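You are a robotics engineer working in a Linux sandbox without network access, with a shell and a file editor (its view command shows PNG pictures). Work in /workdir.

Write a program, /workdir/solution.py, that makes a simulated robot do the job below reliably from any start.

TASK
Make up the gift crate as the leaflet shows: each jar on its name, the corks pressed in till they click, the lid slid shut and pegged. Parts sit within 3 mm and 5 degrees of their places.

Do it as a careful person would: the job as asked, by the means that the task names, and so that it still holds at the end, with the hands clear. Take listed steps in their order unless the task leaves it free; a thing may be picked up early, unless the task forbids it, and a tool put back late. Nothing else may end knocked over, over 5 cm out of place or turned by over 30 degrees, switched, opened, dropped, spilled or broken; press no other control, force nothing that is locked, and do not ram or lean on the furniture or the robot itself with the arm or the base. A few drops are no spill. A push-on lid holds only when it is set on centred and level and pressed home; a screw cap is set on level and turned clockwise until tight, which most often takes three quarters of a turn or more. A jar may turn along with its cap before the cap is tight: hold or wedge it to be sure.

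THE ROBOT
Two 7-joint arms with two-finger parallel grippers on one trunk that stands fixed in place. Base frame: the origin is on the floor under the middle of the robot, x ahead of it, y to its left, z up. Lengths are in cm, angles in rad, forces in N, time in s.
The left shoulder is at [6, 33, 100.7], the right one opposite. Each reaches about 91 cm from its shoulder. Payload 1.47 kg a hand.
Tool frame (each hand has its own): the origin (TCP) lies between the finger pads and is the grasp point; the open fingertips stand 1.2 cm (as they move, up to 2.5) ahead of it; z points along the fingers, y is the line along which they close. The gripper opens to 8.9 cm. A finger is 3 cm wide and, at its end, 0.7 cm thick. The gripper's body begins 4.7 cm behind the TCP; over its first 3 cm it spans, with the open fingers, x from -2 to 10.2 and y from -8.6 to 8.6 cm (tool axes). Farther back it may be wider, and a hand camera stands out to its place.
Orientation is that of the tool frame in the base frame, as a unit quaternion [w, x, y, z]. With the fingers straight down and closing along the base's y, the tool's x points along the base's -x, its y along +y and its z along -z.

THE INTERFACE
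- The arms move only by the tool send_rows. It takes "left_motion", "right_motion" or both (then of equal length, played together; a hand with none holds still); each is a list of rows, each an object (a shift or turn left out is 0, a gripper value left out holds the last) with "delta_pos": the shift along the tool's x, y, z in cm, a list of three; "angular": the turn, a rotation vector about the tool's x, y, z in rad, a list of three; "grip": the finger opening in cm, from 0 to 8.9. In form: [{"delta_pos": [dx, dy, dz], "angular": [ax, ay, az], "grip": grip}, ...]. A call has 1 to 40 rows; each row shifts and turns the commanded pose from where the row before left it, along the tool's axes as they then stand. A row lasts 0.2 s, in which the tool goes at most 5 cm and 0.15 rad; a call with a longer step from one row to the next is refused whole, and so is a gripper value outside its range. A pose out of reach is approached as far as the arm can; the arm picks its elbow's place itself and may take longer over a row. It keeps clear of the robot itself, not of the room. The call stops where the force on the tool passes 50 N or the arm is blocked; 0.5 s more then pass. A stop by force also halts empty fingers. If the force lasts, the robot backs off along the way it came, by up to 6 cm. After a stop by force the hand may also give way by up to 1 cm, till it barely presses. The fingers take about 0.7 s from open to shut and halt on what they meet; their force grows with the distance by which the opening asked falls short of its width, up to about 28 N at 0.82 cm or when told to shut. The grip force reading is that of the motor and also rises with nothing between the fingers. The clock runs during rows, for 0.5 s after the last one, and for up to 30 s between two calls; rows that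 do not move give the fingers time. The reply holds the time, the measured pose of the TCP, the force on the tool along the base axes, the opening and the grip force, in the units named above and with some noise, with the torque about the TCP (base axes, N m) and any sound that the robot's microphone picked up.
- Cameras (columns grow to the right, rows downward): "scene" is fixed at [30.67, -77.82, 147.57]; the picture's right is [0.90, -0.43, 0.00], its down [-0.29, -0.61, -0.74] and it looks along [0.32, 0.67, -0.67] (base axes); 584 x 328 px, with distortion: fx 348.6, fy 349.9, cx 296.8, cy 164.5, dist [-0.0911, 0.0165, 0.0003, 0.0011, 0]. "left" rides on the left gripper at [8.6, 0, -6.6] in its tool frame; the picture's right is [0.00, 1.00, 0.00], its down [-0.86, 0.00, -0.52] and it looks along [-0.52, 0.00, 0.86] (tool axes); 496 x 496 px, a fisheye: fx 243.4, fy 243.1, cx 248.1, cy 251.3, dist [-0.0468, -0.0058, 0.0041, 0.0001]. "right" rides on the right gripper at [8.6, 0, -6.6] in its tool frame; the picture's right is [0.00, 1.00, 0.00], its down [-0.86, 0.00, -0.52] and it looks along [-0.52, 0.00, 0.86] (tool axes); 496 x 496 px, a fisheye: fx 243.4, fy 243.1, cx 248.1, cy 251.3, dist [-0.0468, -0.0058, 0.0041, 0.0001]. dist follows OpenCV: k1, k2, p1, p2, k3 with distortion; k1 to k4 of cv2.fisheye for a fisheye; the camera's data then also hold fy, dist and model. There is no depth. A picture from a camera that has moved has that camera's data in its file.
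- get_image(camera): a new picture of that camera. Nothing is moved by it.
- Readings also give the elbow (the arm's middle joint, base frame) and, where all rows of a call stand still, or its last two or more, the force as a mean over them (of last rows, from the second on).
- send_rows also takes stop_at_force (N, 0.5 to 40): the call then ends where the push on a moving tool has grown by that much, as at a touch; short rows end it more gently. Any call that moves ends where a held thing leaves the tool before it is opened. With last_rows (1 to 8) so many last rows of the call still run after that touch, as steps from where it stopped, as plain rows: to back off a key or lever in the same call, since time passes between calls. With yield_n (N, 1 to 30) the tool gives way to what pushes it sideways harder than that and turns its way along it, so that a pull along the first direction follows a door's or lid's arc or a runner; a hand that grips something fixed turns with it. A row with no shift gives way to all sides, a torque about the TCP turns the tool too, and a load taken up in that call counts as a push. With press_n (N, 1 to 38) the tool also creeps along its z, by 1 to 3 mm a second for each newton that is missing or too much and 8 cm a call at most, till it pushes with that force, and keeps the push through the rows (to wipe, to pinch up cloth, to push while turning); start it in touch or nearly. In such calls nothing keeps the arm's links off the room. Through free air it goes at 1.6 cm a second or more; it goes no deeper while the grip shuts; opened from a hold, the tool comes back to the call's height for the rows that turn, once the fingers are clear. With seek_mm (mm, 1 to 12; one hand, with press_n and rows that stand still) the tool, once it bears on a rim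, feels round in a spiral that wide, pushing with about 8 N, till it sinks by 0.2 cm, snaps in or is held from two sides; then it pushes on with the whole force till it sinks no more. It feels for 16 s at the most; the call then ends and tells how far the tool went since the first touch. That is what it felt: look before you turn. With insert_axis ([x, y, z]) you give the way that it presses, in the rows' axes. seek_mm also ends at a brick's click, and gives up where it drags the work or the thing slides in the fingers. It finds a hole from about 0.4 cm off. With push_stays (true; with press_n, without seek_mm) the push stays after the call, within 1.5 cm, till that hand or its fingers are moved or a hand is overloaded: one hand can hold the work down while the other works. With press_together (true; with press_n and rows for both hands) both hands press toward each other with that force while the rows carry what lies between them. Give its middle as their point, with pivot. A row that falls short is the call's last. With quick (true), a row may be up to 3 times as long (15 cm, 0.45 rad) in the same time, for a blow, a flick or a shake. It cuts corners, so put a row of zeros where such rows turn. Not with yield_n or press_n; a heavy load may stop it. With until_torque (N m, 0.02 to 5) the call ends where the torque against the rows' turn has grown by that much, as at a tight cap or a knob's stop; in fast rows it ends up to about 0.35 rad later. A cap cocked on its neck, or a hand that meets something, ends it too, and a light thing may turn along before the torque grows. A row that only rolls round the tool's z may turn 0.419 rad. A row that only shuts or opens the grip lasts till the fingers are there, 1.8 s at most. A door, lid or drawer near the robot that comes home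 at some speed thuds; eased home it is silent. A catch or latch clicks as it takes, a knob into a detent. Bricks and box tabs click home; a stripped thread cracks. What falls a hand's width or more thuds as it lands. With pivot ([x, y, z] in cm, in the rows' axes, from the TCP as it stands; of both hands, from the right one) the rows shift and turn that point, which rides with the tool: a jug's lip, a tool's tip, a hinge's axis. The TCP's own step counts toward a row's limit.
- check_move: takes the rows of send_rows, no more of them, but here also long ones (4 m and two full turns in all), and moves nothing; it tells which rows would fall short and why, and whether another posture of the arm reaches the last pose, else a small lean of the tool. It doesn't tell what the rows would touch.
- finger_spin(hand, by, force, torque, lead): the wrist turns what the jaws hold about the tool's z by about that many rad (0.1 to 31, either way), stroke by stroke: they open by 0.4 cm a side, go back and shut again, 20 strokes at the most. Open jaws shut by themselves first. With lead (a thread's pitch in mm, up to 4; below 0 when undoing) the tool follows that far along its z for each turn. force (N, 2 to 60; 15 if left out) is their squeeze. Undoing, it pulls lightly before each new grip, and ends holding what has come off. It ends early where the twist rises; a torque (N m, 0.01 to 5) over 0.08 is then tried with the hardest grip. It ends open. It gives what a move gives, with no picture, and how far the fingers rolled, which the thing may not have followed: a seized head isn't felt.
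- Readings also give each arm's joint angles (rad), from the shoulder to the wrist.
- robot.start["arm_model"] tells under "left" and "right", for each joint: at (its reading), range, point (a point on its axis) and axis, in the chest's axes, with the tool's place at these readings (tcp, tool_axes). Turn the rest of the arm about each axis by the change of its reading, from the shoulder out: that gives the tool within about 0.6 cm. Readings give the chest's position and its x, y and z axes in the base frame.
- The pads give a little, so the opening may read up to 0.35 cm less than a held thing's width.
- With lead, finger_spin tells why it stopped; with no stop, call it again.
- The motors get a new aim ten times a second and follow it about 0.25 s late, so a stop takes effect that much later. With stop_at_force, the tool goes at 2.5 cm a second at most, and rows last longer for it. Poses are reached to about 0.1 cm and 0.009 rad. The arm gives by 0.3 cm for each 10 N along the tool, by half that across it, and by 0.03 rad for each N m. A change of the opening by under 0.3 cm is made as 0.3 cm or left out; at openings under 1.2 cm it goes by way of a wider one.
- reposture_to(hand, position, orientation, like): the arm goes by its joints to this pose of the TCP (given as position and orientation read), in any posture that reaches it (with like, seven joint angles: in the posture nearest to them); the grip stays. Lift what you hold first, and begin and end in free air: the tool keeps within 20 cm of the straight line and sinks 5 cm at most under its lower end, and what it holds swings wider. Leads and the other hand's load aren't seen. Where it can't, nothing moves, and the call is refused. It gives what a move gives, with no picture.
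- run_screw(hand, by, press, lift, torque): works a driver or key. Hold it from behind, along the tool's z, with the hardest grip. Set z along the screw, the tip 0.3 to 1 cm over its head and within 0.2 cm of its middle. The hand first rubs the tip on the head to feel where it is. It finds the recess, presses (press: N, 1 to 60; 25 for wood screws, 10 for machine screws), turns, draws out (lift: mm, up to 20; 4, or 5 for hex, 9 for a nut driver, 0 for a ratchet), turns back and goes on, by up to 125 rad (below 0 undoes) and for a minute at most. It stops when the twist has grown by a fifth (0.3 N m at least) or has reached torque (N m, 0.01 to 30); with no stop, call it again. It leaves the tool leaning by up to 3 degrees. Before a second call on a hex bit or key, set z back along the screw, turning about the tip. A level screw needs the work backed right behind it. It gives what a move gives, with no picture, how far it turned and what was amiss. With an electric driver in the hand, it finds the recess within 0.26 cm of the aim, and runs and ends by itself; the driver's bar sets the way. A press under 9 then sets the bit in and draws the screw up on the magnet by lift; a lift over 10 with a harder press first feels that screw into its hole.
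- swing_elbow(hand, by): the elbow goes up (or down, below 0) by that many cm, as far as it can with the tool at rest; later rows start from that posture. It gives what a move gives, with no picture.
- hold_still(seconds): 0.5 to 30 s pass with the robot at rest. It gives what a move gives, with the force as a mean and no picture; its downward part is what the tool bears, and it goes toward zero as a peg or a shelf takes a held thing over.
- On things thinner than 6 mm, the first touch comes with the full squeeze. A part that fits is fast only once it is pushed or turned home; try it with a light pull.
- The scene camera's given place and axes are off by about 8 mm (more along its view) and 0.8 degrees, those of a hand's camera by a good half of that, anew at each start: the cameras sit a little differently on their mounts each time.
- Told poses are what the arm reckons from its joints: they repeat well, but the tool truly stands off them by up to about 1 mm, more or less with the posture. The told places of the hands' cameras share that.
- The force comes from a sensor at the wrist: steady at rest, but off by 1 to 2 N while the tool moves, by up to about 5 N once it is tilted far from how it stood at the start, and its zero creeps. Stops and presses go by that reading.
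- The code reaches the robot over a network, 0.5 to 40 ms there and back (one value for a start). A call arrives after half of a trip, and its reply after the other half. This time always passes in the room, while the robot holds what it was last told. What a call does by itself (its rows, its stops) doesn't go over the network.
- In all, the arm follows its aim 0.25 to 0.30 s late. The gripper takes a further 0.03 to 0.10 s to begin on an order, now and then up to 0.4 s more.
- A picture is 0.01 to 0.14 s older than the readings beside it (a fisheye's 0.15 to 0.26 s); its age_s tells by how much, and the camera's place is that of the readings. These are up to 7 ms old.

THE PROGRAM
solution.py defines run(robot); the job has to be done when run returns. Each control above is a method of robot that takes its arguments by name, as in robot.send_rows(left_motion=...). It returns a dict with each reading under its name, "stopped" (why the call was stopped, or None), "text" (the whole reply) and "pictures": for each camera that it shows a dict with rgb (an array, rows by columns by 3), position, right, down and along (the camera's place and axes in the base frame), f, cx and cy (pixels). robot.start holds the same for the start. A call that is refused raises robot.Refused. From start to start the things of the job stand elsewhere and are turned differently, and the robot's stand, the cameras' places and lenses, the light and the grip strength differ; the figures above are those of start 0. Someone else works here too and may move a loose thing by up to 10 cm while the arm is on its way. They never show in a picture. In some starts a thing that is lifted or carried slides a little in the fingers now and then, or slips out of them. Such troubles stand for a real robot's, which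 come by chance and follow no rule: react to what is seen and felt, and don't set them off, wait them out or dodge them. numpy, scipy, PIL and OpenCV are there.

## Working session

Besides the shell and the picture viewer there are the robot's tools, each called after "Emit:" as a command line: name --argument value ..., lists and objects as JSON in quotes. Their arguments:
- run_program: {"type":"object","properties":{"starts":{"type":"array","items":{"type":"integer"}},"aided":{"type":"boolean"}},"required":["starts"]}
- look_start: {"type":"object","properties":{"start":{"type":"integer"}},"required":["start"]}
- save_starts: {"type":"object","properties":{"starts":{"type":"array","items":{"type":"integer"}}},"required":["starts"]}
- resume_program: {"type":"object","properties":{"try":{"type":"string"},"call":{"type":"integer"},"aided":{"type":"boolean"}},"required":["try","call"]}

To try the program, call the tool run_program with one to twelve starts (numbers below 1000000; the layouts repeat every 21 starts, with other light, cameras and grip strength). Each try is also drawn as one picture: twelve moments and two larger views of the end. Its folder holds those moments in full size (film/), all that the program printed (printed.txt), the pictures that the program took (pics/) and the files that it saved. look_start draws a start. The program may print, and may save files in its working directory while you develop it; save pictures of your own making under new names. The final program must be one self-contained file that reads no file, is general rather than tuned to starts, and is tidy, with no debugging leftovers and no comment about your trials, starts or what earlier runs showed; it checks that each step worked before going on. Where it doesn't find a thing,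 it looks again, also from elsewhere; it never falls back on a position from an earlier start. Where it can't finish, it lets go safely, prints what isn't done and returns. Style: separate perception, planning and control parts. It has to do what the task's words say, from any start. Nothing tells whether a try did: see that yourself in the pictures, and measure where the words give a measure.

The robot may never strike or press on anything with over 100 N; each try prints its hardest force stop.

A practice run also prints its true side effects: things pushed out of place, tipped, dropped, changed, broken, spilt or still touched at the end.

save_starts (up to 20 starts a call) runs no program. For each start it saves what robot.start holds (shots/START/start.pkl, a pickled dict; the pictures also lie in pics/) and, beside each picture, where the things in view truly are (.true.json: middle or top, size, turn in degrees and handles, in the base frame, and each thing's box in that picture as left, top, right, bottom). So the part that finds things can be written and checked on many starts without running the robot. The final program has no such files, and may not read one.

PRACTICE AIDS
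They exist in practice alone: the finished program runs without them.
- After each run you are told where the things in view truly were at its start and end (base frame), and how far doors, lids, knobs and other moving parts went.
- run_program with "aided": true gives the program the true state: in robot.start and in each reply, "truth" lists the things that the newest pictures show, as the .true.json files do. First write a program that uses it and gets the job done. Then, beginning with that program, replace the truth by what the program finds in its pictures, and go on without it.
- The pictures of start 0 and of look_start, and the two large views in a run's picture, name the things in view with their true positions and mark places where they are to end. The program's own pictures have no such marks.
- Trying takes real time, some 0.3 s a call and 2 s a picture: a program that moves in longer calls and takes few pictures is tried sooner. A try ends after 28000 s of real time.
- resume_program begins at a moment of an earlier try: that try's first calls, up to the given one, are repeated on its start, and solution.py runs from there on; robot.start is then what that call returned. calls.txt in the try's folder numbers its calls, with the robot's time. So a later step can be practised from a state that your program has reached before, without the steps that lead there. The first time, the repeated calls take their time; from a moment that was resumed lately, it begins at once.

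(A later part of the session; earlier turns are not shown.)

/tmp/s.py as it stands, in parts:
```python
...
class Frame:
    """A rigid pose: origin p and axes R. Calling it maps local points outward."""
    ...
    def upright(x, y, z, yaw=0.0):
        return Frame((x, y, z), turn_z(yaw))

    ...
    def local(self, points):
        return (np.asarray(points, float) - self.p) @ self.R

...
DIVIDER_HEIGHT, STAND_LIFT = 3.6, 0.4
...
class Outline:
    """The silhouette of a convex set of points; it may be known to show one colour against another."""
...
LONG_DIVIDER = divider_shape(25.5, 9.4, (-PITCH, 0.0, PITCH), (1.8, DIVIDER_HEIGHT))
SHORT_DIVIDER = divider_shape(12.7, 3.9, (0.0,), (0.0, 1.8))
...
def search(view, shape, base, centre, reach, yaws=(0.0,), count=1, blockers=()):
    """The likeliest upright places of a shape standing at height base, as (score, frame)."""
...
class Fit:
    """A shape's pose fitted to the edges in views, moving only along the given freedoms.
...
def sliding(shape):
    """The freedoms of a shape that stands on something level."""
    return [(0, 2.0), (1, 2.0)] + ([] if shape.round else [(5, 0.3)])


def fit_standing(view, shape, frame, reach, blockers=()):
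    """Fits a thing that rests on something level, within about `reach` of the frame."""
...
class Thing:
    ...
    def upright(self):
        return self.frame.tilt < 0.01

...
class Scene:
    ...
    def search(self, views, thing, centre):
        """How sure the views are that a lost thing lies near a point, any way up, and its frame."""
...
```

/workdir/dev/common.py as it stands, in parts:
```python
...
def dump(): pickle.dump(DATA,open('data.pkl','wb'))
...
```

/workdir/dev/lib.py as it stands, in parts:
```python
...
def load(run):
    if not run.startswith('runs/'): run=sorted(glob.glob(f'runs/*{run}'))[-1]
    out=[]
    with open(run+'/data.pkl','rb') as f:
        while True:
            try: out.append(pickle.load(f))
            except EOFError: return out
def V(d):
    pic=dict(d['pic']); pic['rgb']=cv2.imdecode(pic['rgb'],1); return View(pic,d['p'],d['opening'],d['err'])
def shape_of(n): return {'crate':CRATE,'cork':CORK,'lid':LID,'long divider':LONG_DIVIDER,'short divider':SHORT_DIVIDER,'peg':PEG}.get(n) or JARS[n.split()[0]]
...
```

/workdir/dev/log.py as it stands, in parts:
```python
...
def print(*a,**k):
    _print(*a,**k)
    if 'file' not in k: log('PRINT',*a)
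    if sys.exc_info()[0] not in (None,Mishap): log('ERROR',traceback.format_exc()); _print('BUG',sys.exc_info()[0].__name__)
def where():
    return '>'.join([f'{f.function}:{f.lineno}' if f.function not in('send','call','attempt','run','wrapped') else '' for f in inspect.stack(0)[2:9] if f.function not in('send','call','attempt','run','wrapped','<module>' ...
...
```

```bash
cd /workdir; cat > dev/t_div.py <<'EOF'
# margins of the divider search in the survey's lookouts
exec(open('/workdir/dev/lib.py').read())
rows=[]
for run in sys.argv[2:]:
    D=[d for d in load(run) if 'survey' in d['where'] and 'find' in d['where'] and d['side']=='right']
    out=[]
    for shape,nm,pt,y0 in ((SHORT_DIVIDER,'short divider',(58,-32),0.),(LONG_DIVIDER,'long divider',(57,-6),-np.pi/2)):
        for d in D:
            v=V(d)
            if np.linalg.norm(v.eye.p[:2]-pt)<2 and d['truth']:
                T=[t for t in d['truth'] if t['name']==nm]
                for score,frame in search(v,shape,74.4,np.r_[pt,74],17.,y0+np.radians(np.arange(-45,46,2.5)),len(T)+2):
                    fit=fit_standing(v,shape,frame,0.6)
                    e=min(((fit.frame.p-t['centre'])[:2] for t in T),key=np.linalg.norm)
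                    rows.append((run,nm,score,fit.share,fit.doubt[:2].max(),*e,*(fit.frame.p-v.eye.p)[:2]))
                break
pickle.dump(rows,open(sys.argv[1],'wb'))
EOF
(python dev/t_div.py /tmp/d1.pkl runs/0{17,19,26}_* & python dev/t_div.py /tmp/d2.pkl runs/0{27,31,32,35}_*; wait) 2>&1 | tail -5
python - <<'EOF'
import pickle,numpy as np
np.set_printoptions(precision=2,suppress=True,linewidth=170)
R=pickle.load(open('/tmp/d1.pkl','rb'))+pickle.load(open('/tmp/d2.pkl','rb'))
for nm in ('short divider','long divider'):
    A=np.array([r[2:] for r in R if r[1]==nm]); ok=np.hypot(A[:,3],A[:,4])<1
    print(nm,ok.sum(),(~ok).sum())
    print(' true score',np.percentile(A[ok,0],[0,2,10,50]),'share',np.percentile(A[ok,1],[0,2,5,10,25,50]),'doubt',np.percentile(A[ok,2],[50,90,98,100]),'err',np.percentile(abs(A[ok,3:5]),[50,90,100],axis=0).T)
    print(' false score',np.percentile(A[~ok,0],[50,90,98,100]),'share',np.percentile(A[~ok,1],[50,90,98,100]))
    print(A[ok&(A[:,1]<0.7)])
    print(A[~ok&(A[:,0]>0.36)&(A[:,1]>0.3)])
EOF
```

```text
short divider 220 150
 true score [0.45 0.48 0.53 0.59] share [0.38 0.53 0.57 0.65 0.79 0.9 ] doubt [0.08 0.12 0.17 0.23] err [[0.06 0.18 0.74]
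 [0.04 0.1  0.35]]
 false score [0.31 0.46 0.52 0.56] share [0.33 0.55 0.59 0.61]
[[ 0.57  0.64  0.08 -0.08 -0.04 -0.78 -3.47]
 [ 0.56  0.38  0.12  0.74  0.35  0.94  5.63]
 [ 0.59  0.54  0.15 -0.09 -0.03  0.19  2.31]
 [ 0.6   0.54  0.14  0.    0.06  0.14  2.74]
 [ 0.55  0.68  0.1  -0.09  0.    0.04  3.05]
 [ 0.57  0.57  0.07 -0.03  0.04 -0.68  2.27]
 [ 0.63  0.67  0.16 -0.01 -0.09  0.07 -1.56]
 [ 0.58  0.56  0.1  -0.11 -0.06 -0.85 -2.62]
 [ 0.58  0.65  0.09 -0.1   0.01 -0.43  1.85]
 [ 0.52  0.65  0.09 -0.26  0.06 -0.19  6.2 ]
 [ 0.58  0.68  0.08 -0.03  0.05 -1.29 -2.34]
 [ 0.54  0.61  0.09 -0.12  0.1  -1.48  2.1 ]
 [ 0.61  0.64  0.06 -0.14 -0.14 -0.78 -1.77]
 [ 0.62  0.62  0.1  -0.12 -0.06 -0.64  1.71]
 [ 0.65  0.64  0.07 -0.01  0.04 -0.68  2.16]
 [ 0.59  0.6   0.12 -0.11  0.09 -0.91 -1.75]
 [ 0.55  0.49  0.11 -0.09  0.12 -0.39  2.67]
 [ 0.6   0.68  0.09 -0.    0.02 -0.1   2.61]
 [ 0.6   0.51  0.08 -0.    0.01 -0.02  2.1 ]
 [ 0.58  0.54  0.1  -0.05 -0.02 -0.47 -2.33]
 [ 0.55  0.61  0.08 -0.01 -0.03 -1.23 -1.86]
 [ 0.47  0.64  0.13 -0.05  0.02 -1.36  2.59]
 [ 0.53  0.53  0.08 -0.08  0.   -0.86  2.37]
 [ 0.55  0.69  0.09  0.03  0.04  0.36  5.49]
 [ 0.52  0.57  0.09  0.06 -0.05 -1.25 -1.84]
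 [ 0.45  0.68  0.09  0.04 -0.01 -1.37  2.6 ]
 [ 0.53  0.53  0.11 -0.13  0.03 -0.82  2.41]
 [ 0.57  0.62  0.12 -0.14  0.02  0.    2.29]
 [ 0.6   0.54  0.13 -0.02  0.05 -0.46 -1.87]
 [ 0.59  0.68  0.11 -0.04  0.07 -0.09  2.56]]
[[ 0.45  0.49  0.09 10.39  4.8  10.56 11.54]
 [ 0.49  0.41  0.24 14.24  0.77 13.27  5.24]
 [ 0.51  0.59  0.09 10.1   7.76 10.23 11.84]
 [ 0.39  0.33  2.55  9.15  0.69  9.27  4.76]
 [ 0.43  0.49  0.13 10.84  4.59 10.98 11.67]
 [ 0.48  0.4   0.26 16.28  0.41 14.8   4.95]
 [ 0.44  0.36  0.26 16.35  0.42 15.04  5.07]
 [ 0.49  0.56  0.04  9.71  9.14  9.19 13.78]
 [ 0.45  0.43  0.14 14.    3.41 14.19  6.68]
 [ 0.49  0.39  0.19 14.71  1.33 14.98  6.38]
 [ 0.53  0.55  0.05  9.76  9.15  9.51 13.41]
 [ 0.46  0.4   0.16 14.47  2.89 13.83  5.11]
 [ 0.46  0.43  0.14 14.09  3.48 14.27  7.15]
 [ 0.48  0.42  0.19 14.71  1.34 14.44  5.95]
 [ 0.38  0.38  0.08  8.97  8.81  8.7  13.43]
 [ 0.39  0.49  0.08 10.39  4.8  10.15 11.3 ]
 [ 0.48  0.4   0.2  14.31  0.8  13.38  5.17]
 [ 0.45  0.56  0.05  9.93  5.94 10.   12.08]
 [ 0.45  0.43  0.18 15.15  4.14 13.79  6.15]
 [ 0.44  0.39  0.28 16.39  0.55 15.    5.48]
 [ 0.44  0.56  0.05  9.77  9.22  9.3  13.53]
 [ 0.37  0.38  0.07  8.45  5.59  7.89 13.53]
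 [ 0.46  0.42  0.16 14.51  2.58 13.48  5.35]
 [ 0.43  0.41  0.15 14.    3.3  14.66  7.21]
 [ 0.46  0.55  0.09 10.44  4.78  9.81 10.94]
 [ 0.46  0.4   0.21 14.17  0.81 13.43  5.82]
 [ 0.48  0.54  0.15 12.16  2.15 11.89  8.66]
 [ 0.44  0.53  0.07 10.16  7.74 10.01 11.71]
 [ 0.38  0.33  0.19  9.16  0.65  9.01  4.62]
 [ 0.42  0.43  0.13 11.82  1.8  11.72  8.79]
 [ 0.52  0.61  0.06  9.93  5.94 10.31 12.33]
 [ 0.39  0.36  0.22 14.39  0.04 14.77  6.42]
 [ 0.45  0.42  0.14 15.17  3.94 13.86  6.51]
 [ 0.4   0.39  0.25 16.33  0.25 15.53  5.16]
 [ 0.46  0.5   0.05  9.92  9.22  8.89 13.03]
 [ 0.39  0.43  0.07  8.44  5.58  8.33 12.98]
 [ 0.45  0.42  0.16 14.49  2.75 13.71  5.11]
 [ 0.45  0.44  0.19 14.21  3.41 14.18  7.  ]
 [ 0.55  0.36  0.19  1.29  0.35  1.29  3.79]
 [ 0.45  0.49  0.12  9.64  6.82  9.64 10.26]
 [ 0.45  0.42  0.16 14.89  1.13 14.8   6.62]
 [ 0.38  0.39  0.11  9.15  8.68  9.07 14.17]
 [ 0.44  0.42  0.14 15.23  3.91 13.82  6.51]
 [ 0.45  0.5   0.04  9.93  9.16  8.94 12.96]
 [ 0.39  0.42  0.08  8.42  5.66  8.39 13.  ]
 [ 0.45  0.4   0.19 14.42  2.83 13.73  5.21]
 [ 0.47  0.43  0.16 14.68  3.26 14.61  6.87]
 [ 0.56  0.33  0.22  1.19  0.4   1.15  3.84]
 [ 0.45  0.39  0.19 14.89  1.13 14.69  6.56]
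 [ 0.4   0.33  0.1   9.16  8.66  8.96 14.1 ]
 [ 0.49  0.57  0.11 10.11  7.53 10.52 11.39]
 [ 0.39  0.35  0.21  8.42  0.43  8.83  4.29]
 [ 0.41  0.54  0.1  10.37  4.84 10.41 11.51]
 [ 0.46  0.4   0.2  14.2   0.78 13.73  5.91]]
long divider 71 151
 true score [0.46 0.48 0.5  0.6 ] share [0.57 0.61 0.65 0.74 0.9  0.98] doubt [0.1  0.11 0.14 0.91] err [[0.06 0.11 0.18]
 [0.05 0.12 0.57]]
 false score [0.35 0.37 0.45 0.47] share [0.48 0.5  0.56 0.94]
[[ 0.56  0.57  0.09 -0.05  0.12 -1.24  4.69]
 [ 0.49  0.6   0.08 -0.1  -0.1  -1.54  2.29]
 [ 0.62  0.63  0.1   0.02 -0.06 -2.74  3.66]
 [ 0.58  0.66  0.1  -0.01  0.01 -2.44 -1.84]
 [ 0.58  0.64  0.09  0.01  0.01 -1.4   3.63]]
[[  0.47   0.94   2.4    0.04   1.17   0.27   2.66]
 [  0.36   0.47   0.13  -5.25 -11.62  -8.16 -14.24]
 [  0.36   0.5    0.08   6.5    4.14   8.18   1.39]
 [  0.38   0.47   0.16  -8.34 -11.12  -8.07 -13.92]
 [  0.37   0.47   0.16  -5.37 -18.13  -8.04 -14.36]
 [  0.37   0.5    0.11   4.56   0.13   7.52   0.3 ]
 [  0.37   0.54   0.06   8.17   3.96  11.37   1.8 ]
 [  0.37   0.45   0.5  -11.34   0.15  -8.14  -2.01]
 [  0.45   0.42   0.17   1.48   7.22  -0.    10.  ]
 [  0.36   0.5    0.1    7.93  -0.78   6.44   2.  ]
 [  0.46   0.6    0.06  15.33  -1.79  14.22   3.07]
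 [  0.37   0.47   0.14  -7.13 -19.19  -8.24 -14.33]
 [  0.4    0.54   0.08  14.76   1.39  13.4   -3.14]
 [  0.37   0.46   0.29  -5.73  -4.32  -8.31  -2.12]
 [  0.37   0.5    0.1    4.6    0.17   7.51   0.19]
 [  0.37   0.56   0.06   8.25   3.79  11.01   2.05]
 [  0.47   0.6    0.15   1.34   6.59   0.31   9.56]
 [  0.37   0.5    0.09   7.89  -0.82   6.85   2.15]
 [  0.37   0.47   0.13  -6.98 -17.2   -8.02 -14.23]
 [  0.38   0.52   0.08  13.38   0.67  13.71  -2.12]
 [  0.37   0.5    0.09   8.9    3.83   7.67  -0.28]
 [  0.36   0.5    0.09   8.1    5.39   6.67   1.55]
 [  0.36   0.48   0.17  -7.1  -18.11  -8.5  -14.49]
 [  0.36   0.48   0.13  -8.61 -13.14  -7.61 -14.33]
 [  0.37   0.5    0.09   4.59   0.21   7.97  -0.11]
 [  0.37   0.47   0.15 -11.37 -12.27  -8.37 -14.18]
 [  0.36   0.5    0.1    7.95  -0.89   6.27   1.71]
 [  0.37   0.49   0.15  -8.9  -17.64  -8.09 -14.36]
 [  0.37   0.5    0.12   5.56  -3.16   6.37   0.12]
 [  0.37   0.47   0.18 -11.33 -12.25  -8.16 -14.14]
 [  0.37   0.5    0.1    7.92  -0.83   6.19   1.77]
 [  0.38   0.47   0.12  -7.15 -18.55  -8.27 -14.25]
 [  0.37   0.5    0.12   5.62  -3.19   6.32   0.09]
 [  0.36   0.5    0.09   8.98   3.82   7.58  -0.09]
 [  0.39   0.5    0.07   9.03  -5.37  10.66  -0.07]
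 [  0.36   0.46   2.26  -5.18   0.2   -7.84  -2.57]
 [  0.37   0.47   0.13  -8.12 -15.59  -8.2  -14.27]
 [  0.37   0.45   0.28  -6.93   1.16  -7.98  -2.54]]
```

```bash
cd /workdir; cat > dev/t_div2.py <<'EOF'
# silhouette fit against top-edge fit for standing dividers, from the truth's place
exec(open('/workdir/dev/lib.py').read())
rows=[]
def top(shape):
    h=shape.plan[:,0].max()-0.3
    return [Outline([(x,y,DIVIDER_HEIGHT) for x in (-h,h) for y in (-0.15,0.15)],'wood')]
def top2(shape):
    h=shape.plan[:,0].max()
    return [Outline([(x,y,DIVIDER_HEIGHT-0.1*(abs(x)>h-.1)) for x in (-h,-h+.3,h-.3,h) for y in (-0.15,0.15)],'wood')]
rng=np.random.default_rng(0)
for run in sys.argv[2:]:
    for d in load(run):
        if d['side']!='right' or not d['truth'] or d['hold'] or not any(w in d['where'] for w in ('survey','fit_divider')): continue
        if 'seek' in d['where']: continue
        v=None
        for t in d['truth']:
            if 'divider' in t['name'] and abs(t['centre'][2]-76.2)<0.08 and t['tilt']<1 and t['centre'][0]<63:
                v=v or V(d); shape=shape_of(t['name'])
                if np.linalg.norm(v.eye.p[:2]-t['centre'][:2])>12: continue
                yaw=np.radians(t['yaw']); F=Frame.upright(*t['centre'][:2],74.4,yaw)
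                start=F@Frame.upright(*rng.uniform(-1,1,2)*(0.25,0.15),0,rng.uniform(-.015,.015))
                r=[]
                for c in (None,top(shape),top2(shape)):
                    f=Fit([v],shape,start,sliding(shape),(),contours=c)
                    r+=[f.share,f.count,f.doubt[:2].max(),*F.local(f.frame.p)[:2]]
                rows.append((run,d['n'],t['name'],'take' in d['where'],*F.local(v.eye.p)[:2],*r))
pickle.dump(rows,open(sys.argv[1],'wb'))
EOF
python - <<'EOF'
exec(open('/workdir/dev/lib.py').read())
d=load('runs/031_start84')[18]
print([ (t['name'],t['centre'],t['yaw'],t['size']) for t in d['truth'] if 'divider' in t['name']])
EOF
(python dev/t_div2.py /tmp/d1.pkl runs/0{19,26}_* runs/027_start7* & python dev/t_div2.py /tmp/d2.pkl runs/0{31,32,35}_*; wait) 2>&1 | tail -5
python - <<'EOF'
import pickle,numpy as np
np.set_printoptions(precision=2,suppress=True,linewidth=170)
R=pickle.load(open('/tmp/d1.pkl','rb'))+pickle.load(open('/tmp/d2.pkl','rb'))
for nm in ('short divider','long divider'):
  for take in (False,True):
    A=np.array([r[4:] for r in R if r[2]==nm and r[3]==take]); print(nm,take,len(A))
    if not len(A): continue
    F=A[:,2:].reshape(len(A),3,5)
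    sets={'sil':F[:,0],'top':F[:,1],'top2':F[:,2]}
    for k in (1,2): sets['best%d'%k]=np.where((F[:,0,0]>=np.minimum(F[:,k,0],0.75))[:,None],F[:,0],F[:,k])
    for k,f in sets.items():
        print('  %5s'%k,'share',np.percentile(f[:,0],[0,2,5,10,50]),'dbt',np.percentile(f[:,2],[50,90,98,100]),'ex',np.percentile(abs(f[:,3]),[50,90,98,100]),'ey',np.percentile(abs(f[:,4]),[50,90,98,100]),'pass %.3f'%((f[:,0]>.62)&(f[:,2]<.2)).mean())
EOF
```

```text
[('long divider', [53.6, -8.5, 76.2], -85.0, [25.5, 0.3, 3.6]), ('short divider', [58.5, -25.5, 76.2], -6.0, [12.7, 0.3, 3.6]), ('short divider', [58.1, -29.8, 76.2], -6.0, [12.7, 0.3, 3.6]), ('short divider', [57.7, -34.2, 76.2], -6.0, [12.7, 0.3, 3.6])]
short divider False 605
    sil share [0.35 0.61 0.71 0.78 0.93] dbt [0.07 0.12 0.18 0.23] ex [0.06 0.17 0.23 1.24] ey [0.04 0.1  0.17 0.62] pass 0.974
    top share [0.49 0.75 0.91 0.96 0.98] dbt [0.09 0.1  0.11 2.29] ex [0.19 0.28 0.34 0.42] ey [0.04 0.11 0.18 0.24] pass 0.983
   top2 share [0.51 0.89 0.95 0.96 0.98] dbt [0.09 0.13 0.19 0.38] ex [0.07 0.17 0.24 0.32] ey [0.04 0.1  0.16 0.25] pass 0.974
  best1 share [0.75 0.76 0.78 0.79 0.94] dbt [0.07 0.12 0.17 0.22] ex [0.06 0.19 0.26 0.37] ey [0.04 0.1  0.16 0.24] pass 0.997
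  best2 share [0.75 0.76 0.78 0.79 0.94] dbt [0.07 0.12 0.18 0.22] ex [0.06 0.17 0.23 0.35] ey [0.04 0.1  0.16 0.24] pass 0.995
short divider True 376
    sil share [0.   0.33 0.75 0.8  0.9 ] dbt [0.04 0.07 1.09 2.  ] ex [0.06 0.15 0.2  0.3 ] ey [0.04 0.11 0.18 0.26] pass 0.979
    top share [0.   0.   0.76 0.87 0.98] dbt [0.06 0.08 2.   3.75] ex [0.22 0.34 0.42 1.27] ey [0.04 0.12 0.2  0.27] pass 0.939
   top2 share [0.   0.   0.78 0.86 0.96] dbt [ 0.06  0.37  2.02 14.43] ex [0.07 0.19 0.4  1.06] ey [0.04 0.1  0.19 0.26] pass 0.872
  best1 share [0.   0.37 0.78 0.81 0.9 ] dbt [0.04 0.07 2.   2.03] ex [0.06 0.15 0.2  0.3 ] ey [0.04 0.11 0.18 0.26] pass 0.976
  best2 share [0.   0.37 0.78 0.81 0.9 ] dbt [0.04 0.07 1.09 2.  ] ex [0.06 0.15 0.2  0.3 ] ey [0.04 0.11 0.18 0.26] pass 0.979
long divider False 120
    sil share [0.59 0.65 0.74 0.88 1.  ] dbt [0.1  0.12 0.14 0.23] ex [0.05 0.11 0.17 1.25] ey [0.04 0.1  0.14 0.18] pass 0.983
    top share [0.54 0.74 0.86 0.92 0.99] dbt [0.13 0.15 0.17 0.28] ex [0.12 0.2  0.27 0.34] ey [0.04 0.1  0.15 0.17] pass 0.975
   top2 share [0.57 0.79 0.89 0.93 0.99] dbt [0.12 0.14 0.16 0.18] ex [0.1  0.18 0.26 0.34] ey [0.04 0.1  0.16 0.17] pass 0.992
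  best1 share [0.79 0.83 0.88 0.92 1.  ] dbt [0.11 0.12 0.14 0.23] ex [0.05 0.14 0.24 1.25] ey [0.04 0.1  0.15 0.18] pass 0.992
  best2 share [0.79 0.83 0.9  0.93 1.  ] dbt [0.11 0.12 0.14 0.23] ex [0.05 0.11 0.17 1.25] ey [0.04 0.1  0.16 0.18] pass 0.992
long divider True 52
    sil share [0.93 0.96 0.98 0.99 1.  ] dbt [0.07 0.08 0.17 0.18] ex [0.05 0.13 0.21 0.25] ey [0.04 0.11 0.14 0.14] pass 1.000
    top share [0.92 0.94 0.95 0.98 1.  ] dbt [0.07 0.08 1.96 2.31] ex [0.16 0.24 0.28 0.62] ey [0.04 0.11 0.19 0.21] pass 0.942
   top2 share [0.92 0.95 0.97 0.98 1.  ] dbt [0.06 0.07 0.09 0.09] ex [0.1  0.16 0.21 0.21] ey [0.04 0.11 0.19 0.2 ] pass 1.000
  best1 share [0.93 0.96 0.98 0.99 1.  ] dbt [0.07 0.08 0.17 0.18] ex [0.05 0.13 0.21 0.25] ey [0.04 0.11 0.14 0.14] pass 1.000
  best2 share [0.93 0.96 0.98 0.99 1.  ] dbt [0.07 0.08 0.17 0.18] ex [0.05 0.13 0.21 0.25] ey [0.04 0.11 0.14 0.14] pass 1.000
```

```bash
cd /workdir; cp -r src src_v5; cp solution.py dev/solution_047.py; cat dev/ed.py; cat src/50_control.py; grep -n "def plan_route" -A45 src/40_planning.py; grep -n "^def " src/40_planning.py
```

```text
import re
def sub(f,a,b,n=1):
    f='/workdir/src/'+f if '/' not in f else f
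    s=open(f).read(); assert a in s,(f,a); open(f,'w').write(s.replace(a,b) if n==0 else s.replace(a,b,n))
def cut(f,a,b,new):
    """replace from marker a up to (not including) marker b"""
    f='/workdir/src/'+f if '/' not in f else f
    s=open(f).read(); i=s.index(a); j=len(s) if b is None else s.index(b,i+1); open(f,'w').write(s[:i]+new+s[j:])


# ======================================================================================
# Control
# ======================================================================================

class Mishap(Exception):
    """A try at a step went wrong; the step may be tried again."""


def need(result, otherwise):
    if not result:
        raise Mishap(otherwise)
    return result


class Hand:
    """Moves one arm and keeps its latest readings."""

    def __init__(self, robot, side, scene):
        self.robot, self.side, self.scene = robot, side, scene
        self.reply = robot.start
        self.mount_error = np.zeros(6)
        self.height_error = 0.0
        self.hold = None         # the frame of what it carries, in the tool frame
        self.held_width = 0.0
        self.clicks = 0          # how many clicks were heard during its moves
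        self.aimed = self.pose   # the commanded pose, which the next rows go on from

    def reading(self, name):
        return self.reply[f"{self.side}_{name}"]

    @property
    def pose(self):
        w, x, y, z = self.reading("orientation")
        return Frame(self.reading("position"), Rotation.from_quat([x, y, z, w]).as_matrix()).raised(-self.height_error)

    @property
    def opening(self):
        return max(0.0, float(self.reading("grip_width")))

    def call(self, control, **arguments):
        try:
            self.reply = getattr(self.robot, control)(**arguments)
        except self.robot.Refused as refusal:
            raise Mishap(f"a move of the {self.side} arm was refused: {refusal}") from refusal
        self.aimed = self.pose
        self.clicks += bool(re.search(r"heard:.*(snap|click)", self.reply["text"]))
        if self.hold:
            self.follow_load()

    def follow_load(self):
        thing = self.scene.held
        thing.set(self.pose @ self.hold)
        told = f"({self.side} hand): the held thing left" in (self.reply["stopped"] or "")
        if told or self.opening < max(self.held_width - 0.5, 0.12):
            thing.lost, self.hold, self.scene.held = True, None, None
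            raise Mishap(f"the {thing.name} slipped out of the fingers")

    def send(self, rows, goal=None, **options):
        """Plays the rows, which lead to the goal if one is given; tells whether they ran to their end."""
        for first in range(0, len(rows), 40):
            self.call("send_rows", **{f"{self.side}_motion": rows[first:first + 40]}, **options)
            if self.reply["stopped"]:
                return False
        if goal and np.linalg.norm(goal.p - self.pose.p) < 0.3:
            self.aimed = pose_between(goal, self.pose, 0.25, self.side)
        return True

    def rows_through(self, poses, pace, turn_pace=0.135):
        """Rows from the present pose through the given ones, easing in and out of each leg."""
        rows, here = [], self.aimed
        for goal in poses:
            start, span = here, pose_numbers(goal, self.side) - pose_numbers(here, self.side)
            length = max(np.linalg.norm(span[:3]) / pace, np.linalg.norm(span[3:]) / turn_pace)
            count = int(np.ceil(length)) + (2 if length > 1 else 0) or 1
            weights = np.minimum(1.0, np.minimum(np.arange(count) + 1, count - np.arange(count)) / 2.5)
            for share in np.cumsum(weights) / weights.sum():
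                there = pose_between(start, goal, share, self.side)
                step = here.inverse() @ there
                rows.append({"delta_pos": step.p.tolist(), "angular": turn_vector(step.R).tolist()})
                here = there
        return rows

    def move(self, *poses, pace=4.0, grip=None):
        """Goes through the poses; what it is left short by, as after a push, is made up for."""
        for legs in (poses, poses[-1:]):
            rows = self.rows_through(legs, pace) + [{}, {}]
            if grip is not None:
                rows[0]["grip"] = float(grip)
            need(self.send(rows, poses[-1]), f"the {self.side} arm was stopped")
            short = np.linalg.norm(self.pose.p - poses[-1].p)
            if not 0.3 < short < 3.5 or np.linalg.norm(self.reading("wrist_force")) > 8:
                break

    def back_off(self, length):
        self.move(self.aimed.shifted(-length * self.aimed.R[:, 2]), pace=1.5)

    def close_on(self, plan):
        """Shuts the fingers; tells whether they hold something as wide as planned, and else opens them again."""
        self.grip(0.0)
        if self.reply["stopped"]:
            self.grip(0.0)
        holds = abs(self.opening - plan.width) < min(0.35, plan.width / 2)
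        if not holds:
            self.grip(plan.opening)
        return holds

    def rise(self, height, pace=1.0):
        self.move(self.aimed.raised(height), pace=pace)

    def points(self, *openings):
        """The edges of the gripper and of its load, in the tool frame."""
        points = hand_points(self.opening, *openings)
        if self.hold:
            load = self.hold(self.scene.held.shape.hull)
            points = np.vstack([points, load, load + SAG * UP])
        return points

    def head_for(self, goal, grip=None):
        """Goes to a pose over everything that stands in the way; tells whether the arm got there."""
        points = self.points() if grip is None else self.points(grip)
        *lift, goal = route(self.scene, self.side, self.pose, goal, points)
        if grip is not None and lift and self.opening < grip - 0.3:
            self.move(lift.pop(0))
        self.move(*lift, goal, pace=2.5 if self.hold else 4.0, grip=grip)
        return np.linalg.norm(self.pose.p - goal.p) < 0.6

    def travel(self, goal, grip=None):
        """Goes to a pose; an arm that falls short of it tries again from a fresh posture."""
        if not self.head_for(goal, grip):
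            self.head_for(PARKED[self.side])
            self.reposture(PARKED[self.side])
            need(self.head_for(goal, grip), f"the {self.side} arm falls short")

    def creep(self, goal, force=5.0, pace=0.3, turn_pace=0.04):
        """Goes slowly till it is there or touches something; tells whether it got there."""
        free = self.send(self.rows_through([goal], pace, turn_pace) + [{}], goal, stop_at_force=force)
        miss = goal.inverse() @ self.pose
        short = np.linalg.norm([*miss.p, *(12.0 * turn_vector(miss.R))])
        need(not free or short < 0.7, f"the {self.side} arm falls short")
        return free

    def press(self, force, seconds=2.0, drag=None, **options):
        """Pushes straight down with a force, then drags sideways if asked; starts in touch or nearly."""
        rows = [{} for _ in range(int(seconds / 0.2))]
        if drag is not None:
            rows += self.rows_through([self.aimed.shifted(drag)], 0.08) + [{}, {}]
        self.send(rows, press_n=force, insert_axis=(-self.pose.R[2]).tolist(), **options)

    def grip(self, opening):
        self.send([{"grip": float(opening)}, {}], self.aimed)

    def reposture(self, pose):
        """Goes to a pose with the elbow up and the shoulder well inside its range."""
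        sign = 1 if self.side == "right" else -1
        ahead = bearing(self.side, pose.p)
        like = [sign * ahead, 0.4, 0.0, 1.8, 0.0, 0.9, sign * wrap(ahead - tool_angles(pose.R)[0])]
        x, y, z, w = Rotation.from_matrix(pose.R).as_quat()
        self.call("reposture_to", hand=self.side, position=pose.raised(self.height_error).p.tolist(),
                  orientation=[w, x, y, z], like=like)

    @property
    def contorted(self):
        """Whether the arm has drifted into a posture that costs it reach, as with its wrist bent backwards."""
        joints = self.reading("joint angles")
        return joints[5] < 0.1 or abs(joints[4]) > 1.8 or abs(joints[2]) > 1.5

    def park(self):
        there = np.linalg.norm(self.pose.p - PARKED[self.side].p) < 2 or self.head_for(PARKED[self.side])
        if self.contorted or not there:
            self.reposture(PARKED[self.side])

    def look(self, pose=None, grip=None):
        """A view from as near a pose as the arm gets."""
        if pose:
            self.head_for(pose, grip)
        picture = self.robot.get_image(camera=self.side)["pictures"][self.side]
        return View(picture, self.pose.p, self.opening, self.mount_error)

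    def look_at(self, point, height=22.0, yaw=None, back=0.0):
        pose = viewpoint(self.scene, self.side, self.points(0.0, WIDE_OPEN), point, height, yaw, back)
        return self.look(pose, None if self.hold else WIDE_OPEN)


class Arms:
    """The two hands, which mostly work one at a time."""

    def __init__(self, robot, scene):
        self.hands = {side: Hand(robot, side, scene) for side in SIDES}

    def other(self, hand):
        return next(other for other in self.hands.values() if other is not hand)

    def use(self, side):
        """The hand on one side, with the other one out of its way."""
        hand = self.hands[side]
        self.other(hand).park()
        if hand.contorted and not hand.hold:
            hand.park()
        return hand

    def nearer(self, point):
        return self.use("left" if point[1] > 4 else "right")
40:def tool_at(tips, axes, opening):
45:def within_reach(side, p, axes, rise=0.0):
52:def viewpoint(scene, side, points, point, height, yaw=None, back=0.0):
68:def side_viewpoint(scene, side, tool, point):
82:def calibration_poses(side, point):
95:def hand_points(*openings):
100:def pose_between(a, b, share, side):
106:def pose_numbers(pose, side):
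112:def route(scene, side, start, goal, points):
170:def source_berth(scene, thing, frame):
174:def grip_cost(lean, shift, depth, deepest):
180:def plan_transfer(source, target, depths):
195:def round_option(cost, side, shape, lean, shift, depth, yaw, put):
203:def plan_move(scene, thing, target, depths):
219:def round_options(target, depths):
232:def rigid_options(scene, thing, grips, journeys, width, opening):
249:def way_out(axes):
254:def can_take(side, relief, p, axes, points):
263:def plan_taking(scene, thing, options):
275:def edge_grips(top, yaws, width, depth, leans=LEANS[:8]):
281:def divider_options(scene, divider, seat):
301:def lid_depth(scene, lid):
307:def lid_borne(depth):
313:def plan_lid(scene, lid):
321:def plan_touch(side, tips, yaw):
330:def plan_drag(scene):
364:def plan_press(scene, thing, opening, way):
393:def free_spots(scene, thing, near, radius):
```

```bash
cd /workdir; sed -n 1,38p src/40_planning.py; sed -n 106,135p src/40_planning.py; grep -h "pack_jar" runs/031_start84/log.txt | sed -n 1,60p | cut -c1-170 | grep -v PIC | head -24
```

```text
# ======================================================================================
# Planning
# ======================================================================================

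LEANS = np.radians(np.arange(0, 46, 5))
PINCH_LEANS = np.radians(np.arange(-30, 61, 10))
YAWS = np.radians(np.arange(-120, 120.1, 7.5))
PAD_SHIFTS = (-0.8, -0.4, 0.0, 0.4, 0.8)
PAD_PLACES = (-1.3, -0.8, 0.0, 0.8, 1.3)
GRASP_SLACK, RELEASE_SLACK = 1.4, 0.4    # how much wider than the thing the fingers stand
HEADROOM = 0.12                          # kept between the gripper and what lies under it
CARRY_GAP = 1.2                          # kept around the gripper and its load on their way
SAG = 0.9                                # and more under the load, which may slide down in the fingers
MIDDLE = np.array([61.0, 3.0, TABLE_TOP])    # where both arms work with ease
EASY_REACH = 70.5                        # from a shoulder, with the fingers straight down
PARKED = {side: Frame((58.0, y, 96.0), tool_axes(0.0, 0.1)) for side, y in zip(SIDES, (42.0, -42.0))}


class Relief:
    """How high things stand over each spot of the table, each widened by a margin."""

    CELL, CORNER, SIZE = 0.05, np.array([40.0, -75.0]), np.array([1400, 2800])

    def __init__(self, solids, margin, ground=TABLE_TOP):
        self.heights = np.full(self.SIZE, ground, np.float32)
        tops = [solid.corners()[:, 2].max() for solid in solids]
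        for k in np.argsort(tops):
            cells = (solids[k].grown(margin).corners()[:, :2] - self.CORNER) / self.CELL
            outline = cv2.convexHull(np.round(cells[:, ::-1] * 16).astype(np.int32))
            cv2.fillConvexPoly(self.heights, outline, float(max(tops[k], ground)), shift=4)

    def room(self, points):
        """How far each set of points could go down before it meets something; below 0 it is in it."""
        cells = np.clip(((points[..., :2] - self.CORNER) / self.CELL + 0.5).astype(int), 0, self.SIZE - 1)
        return (points[..., 2] - self.heights[cells[..., 0], cells[..., 1]]).min(-1)

def pose_numbers(pose, side):
    angles, ahead = tool_angles(pose.R), bearing(side, pose.p)
    angles[0] = ahead + wrap(angles[0] - ahead)
    return np.r_[pose.p, angles]


def route(scene, side, start, goal, points):
    """Poses that take the tool, with these points on it, up, across and down to the goal.

    A long way stays above the tallest part throughout, since any of them may be moved into it.
    """
    far = np.linalg.norm((goal.p - start.p)[:2]) > 8.0
    relief = Relief(scene.solids(), CARRY_GAP, TABLE_TOP + (RIM - 0.6) * far)
    poses = [pose_between(start, goal, share, side) for share in np.linspace(0, 1, 40)]
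    rooms = np.array([relief.room(pose(points)) for pose in poses])
    if rooms.min() > CARRY_GAP - 0.1:
        return [goal]
    height = max(pose.p[2] + CARRY_GAP - room for pose, room in zip(poses, rooms))
    return [pose.raised(height - pose.p[2]) for pose in (start, goal) if pose.p[2] < height] + [goal]


class Option:
    """One way of doing something: a hand, what it costs, and the particulars by name."""

    def __init__(self, cost, side, **particulars):
        self.cost, self.side = cost, side
        self.__dict__.update(particulars)


class Berth:
#187 395s l pack_jar:2300>fetch:2218>take:2087>move:1807 p[78.02 39.03 82.75] a[ 0. 10.  0.] F[-0.1 -0.8 -0.3] w5.6 g0.1 J[-0.1  0.9 -0.   1.1  0.   0.9 -0.1]  
#188 398s l pack_jar:2300>fetch:2218>take:2089>creep:1853 p[77.95 39.   80.47] a[ 0. 10.  0.] F[-0.1 -0.3 -0.3] w5.6 g0.2 J[-0.1  0.9 -0.   1.1  0.   0.9 -0.1]  
#189 400s l pack_jar:2300>fetch:2218>take:2091>close_on:1816>grip:1863 p[77.96 38.99 80.5 ] a[ 0. 10.  0.] F[-0.2 -0.3 -0.3] w4.17 g28.1 J[-0.1  0.9 -0.   1.1  0.   0.9 -
#190 402s l pack_jar:2300>fetch:2218>take:2099>rise:1825>move:1807 p[78.   39.   82.43] a[ 0. 10.  0.] F[-0.2 -0.5 -1.2] w4.17 g27.6 J[-0.1  0.9 -0.   1.1  0.   0.9 -0.1]
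#191 407s l pack_jar:2302>hover:2185>travel:1846>head_for:1841>move:1807 p[73.48  4.22 88.77] a[-7. 10.  0.] F[-0.2 -0.5 -1. ] w4.17 g28.1 J[ 0.4  0.9  0.   0.9 -0.1  1.1
#193 409s l pack_jar:2302>hover:2189>move:1807 p[73.36  4.27 88.87] a[-7. 10.  0.] F[-0.2 -0.5 -0.9] w4.17 g27.8 J[ 0.4  0.9  0.   0.9 -0.1  1.1  0.3]  
#194 413s l pack_jar:2303>creep:1853 p[73.4   4.25 82.22] a[-7. 10.  0.] F[ 0.1 -0.4 -0.8] w4.17 g27.5 J[ 0.4  1.   0.   1.  -0.1  1.   0.3]  
#195 414s l pack_jar:2304>move:1807 p[73.39  4.25 82.07] a[-7. 10.  0.] F[-0.1 -0.4 -0.8] w4.17 g27.5 J[ 0.4  1.   0.   1.  -0.1  1.   0.3]  
#196 417s l pack_jar:2305>creep:1853 p[73.4   4.27 81.1 ] a[-7. 10.  0.] F[-0.6  0.   1.7] w4.17 g27.2 J[ 0.4  1.   0.   1.  -0.1  1.   0.3]  
#197 418s l pack_jar:2306>leave:2105>grip:1863 p[73.4   4.29 81.01] a[-7. 10.  0.] F[ 0.  -0.5  0.1] w4.56 g0.0 J[ 0.4  1.   0.   1.  -0.1  1.   0.3]  
#198 420s l pack_jar:2306>leave:2106>rise:1825>move:1807 p[73.42  4.28 85.01] a[-7. 10.  0.] F[-0.2 -0.3  0. ] w4.56 g0.1 J[ 0.4  1.   0.   1.  -0.1  1.   0.3]  
#222 466s l pack_jar:2300>fetch:2218>take:2087>move:1807 p[84.18 29.28 82.92] a[-0. 25.  0.] F[ 0.3 -0.3  0.4] w5.6 g0.1 J[ 0.1  1.  -0.   1.1 -0.   0.6  0.1]  
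#223 469s l pack_jar:2300>fetch:2218>take:2089>creep:1853 p[84.18 29.27 80.68] a[-0. 25. -0.] F[ 0.3 -0.2  0.1] w5.6 g0.1 J[ 0.1  1.  -0.   1.1 -0.   0.6  0.1]  
#224 471s l pack_jar:2300>fetch:2218>take:2091>close_on:1816>grip:1863 p[84.23 29.36 80.75] a[ 0. 25. -0.] F[ 0.6 -0.4  2.3] w4.12 g27.6 J[ 0.1  1.  -0.   1.1 -0.   0.6  
#225 473s l pack_jar:2300>fetch:2218>take:2099>rise:1825>move:1807 p[84.16 29.35 82.69] a[ 0. 25. -0.] F[ 0.3 -0.5 -0.9] w4.12 g27.6 J[ 0.1  1.  -0.   1.1 -0.   0.6  0.1]
#226 478s l pack_jar:2302>hover:2185>travel:1846>head_for:1841>move:1807 p[72.28 -1.28 89.02] a[-14.  25.   0.] F[ 0.3 -0.2 -0.9] w4.12 g27.9 J[ 0.5  0.8 -0.   1.3 -0.2  
#228 480s l pack_jar:2302>hover:2189>move:1807 p[72.28 -1.28 88.98] a[-14.  25.   0.] F[ 0.3 -0.2 -0.9] w4.12 g27.7 J[ 0.5  0.8 -0.   1.3 -0.2  0.6  0.4]  
#229 483s l pack_jar:2303>creep:1853 p[72.33 -1.28 82.52] a[-15.  25.  -0.] F[ 0.5 -0.2 -0.9] w4.12 g27.9 J[ 0.5  0.9 -0.   1.4 -0.2  0.5  0.4]  
#230 484s l pack_jar:2304>move:1807 p[72.36 -1.18 82.31] a[-15.  25.  -0.] F[ 0.6 -0.1 -0.8] w4.12 g28.1 J[ 0.5  0.9 -0.   1.4 -0.2  0.5  0.4]  
#231 488s l pack_jar:2305>creep:1853 p[72.32 -1.2  81.33] a[-15.  25.  -0.] F[0.  0.1 0.9] w4.12 g28.1 J[ 0.5  0.9 -0.   1.4 -0.2  0.5  0.4]  
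#232 489s l pack_jar:2306>leave:2105>grip:1863 p[72.32 -1.25 81.26] a[-15.  25.  -0.] F[0.3 0.3 0.2] w4.51 g0.0 J[ 0.5  0.9 -0.   1.4 -0.2  0.5  0.4]  
#233 491s l pack_jar:2306>leave:2106>rise:1825>move:1807 p[72.28 -1.23 85.26] a[-15.  25.  -0.] F[ 0.2  0.1 -0.1] w4.51 g0.1 J[ 0.5  0.8 -0.   1.4 -0.2  0.6  0.4]  
#250 527s l pack_jar:2300>fetch:2218>take:2093>move:1807 p[77.67 22.19 84.42] a[-8. 20.  0.] F[ 0.1 -0.1  0. ] w5.52 g0.1 J[ 0.1  0.8  0.   1.4 -0.   0.6  0. ]  
#275 601s l pack_jar:2300>fetch:2218>take:2087>move:1807 p[84.28 27.39 82.82] a[ 0. 25. -0.] F[0.3 0.1 0.2] w5.6 g0.1 J[ 0.4  1.1 -0.7  1.   0.8  0.8 -0.3]  
```

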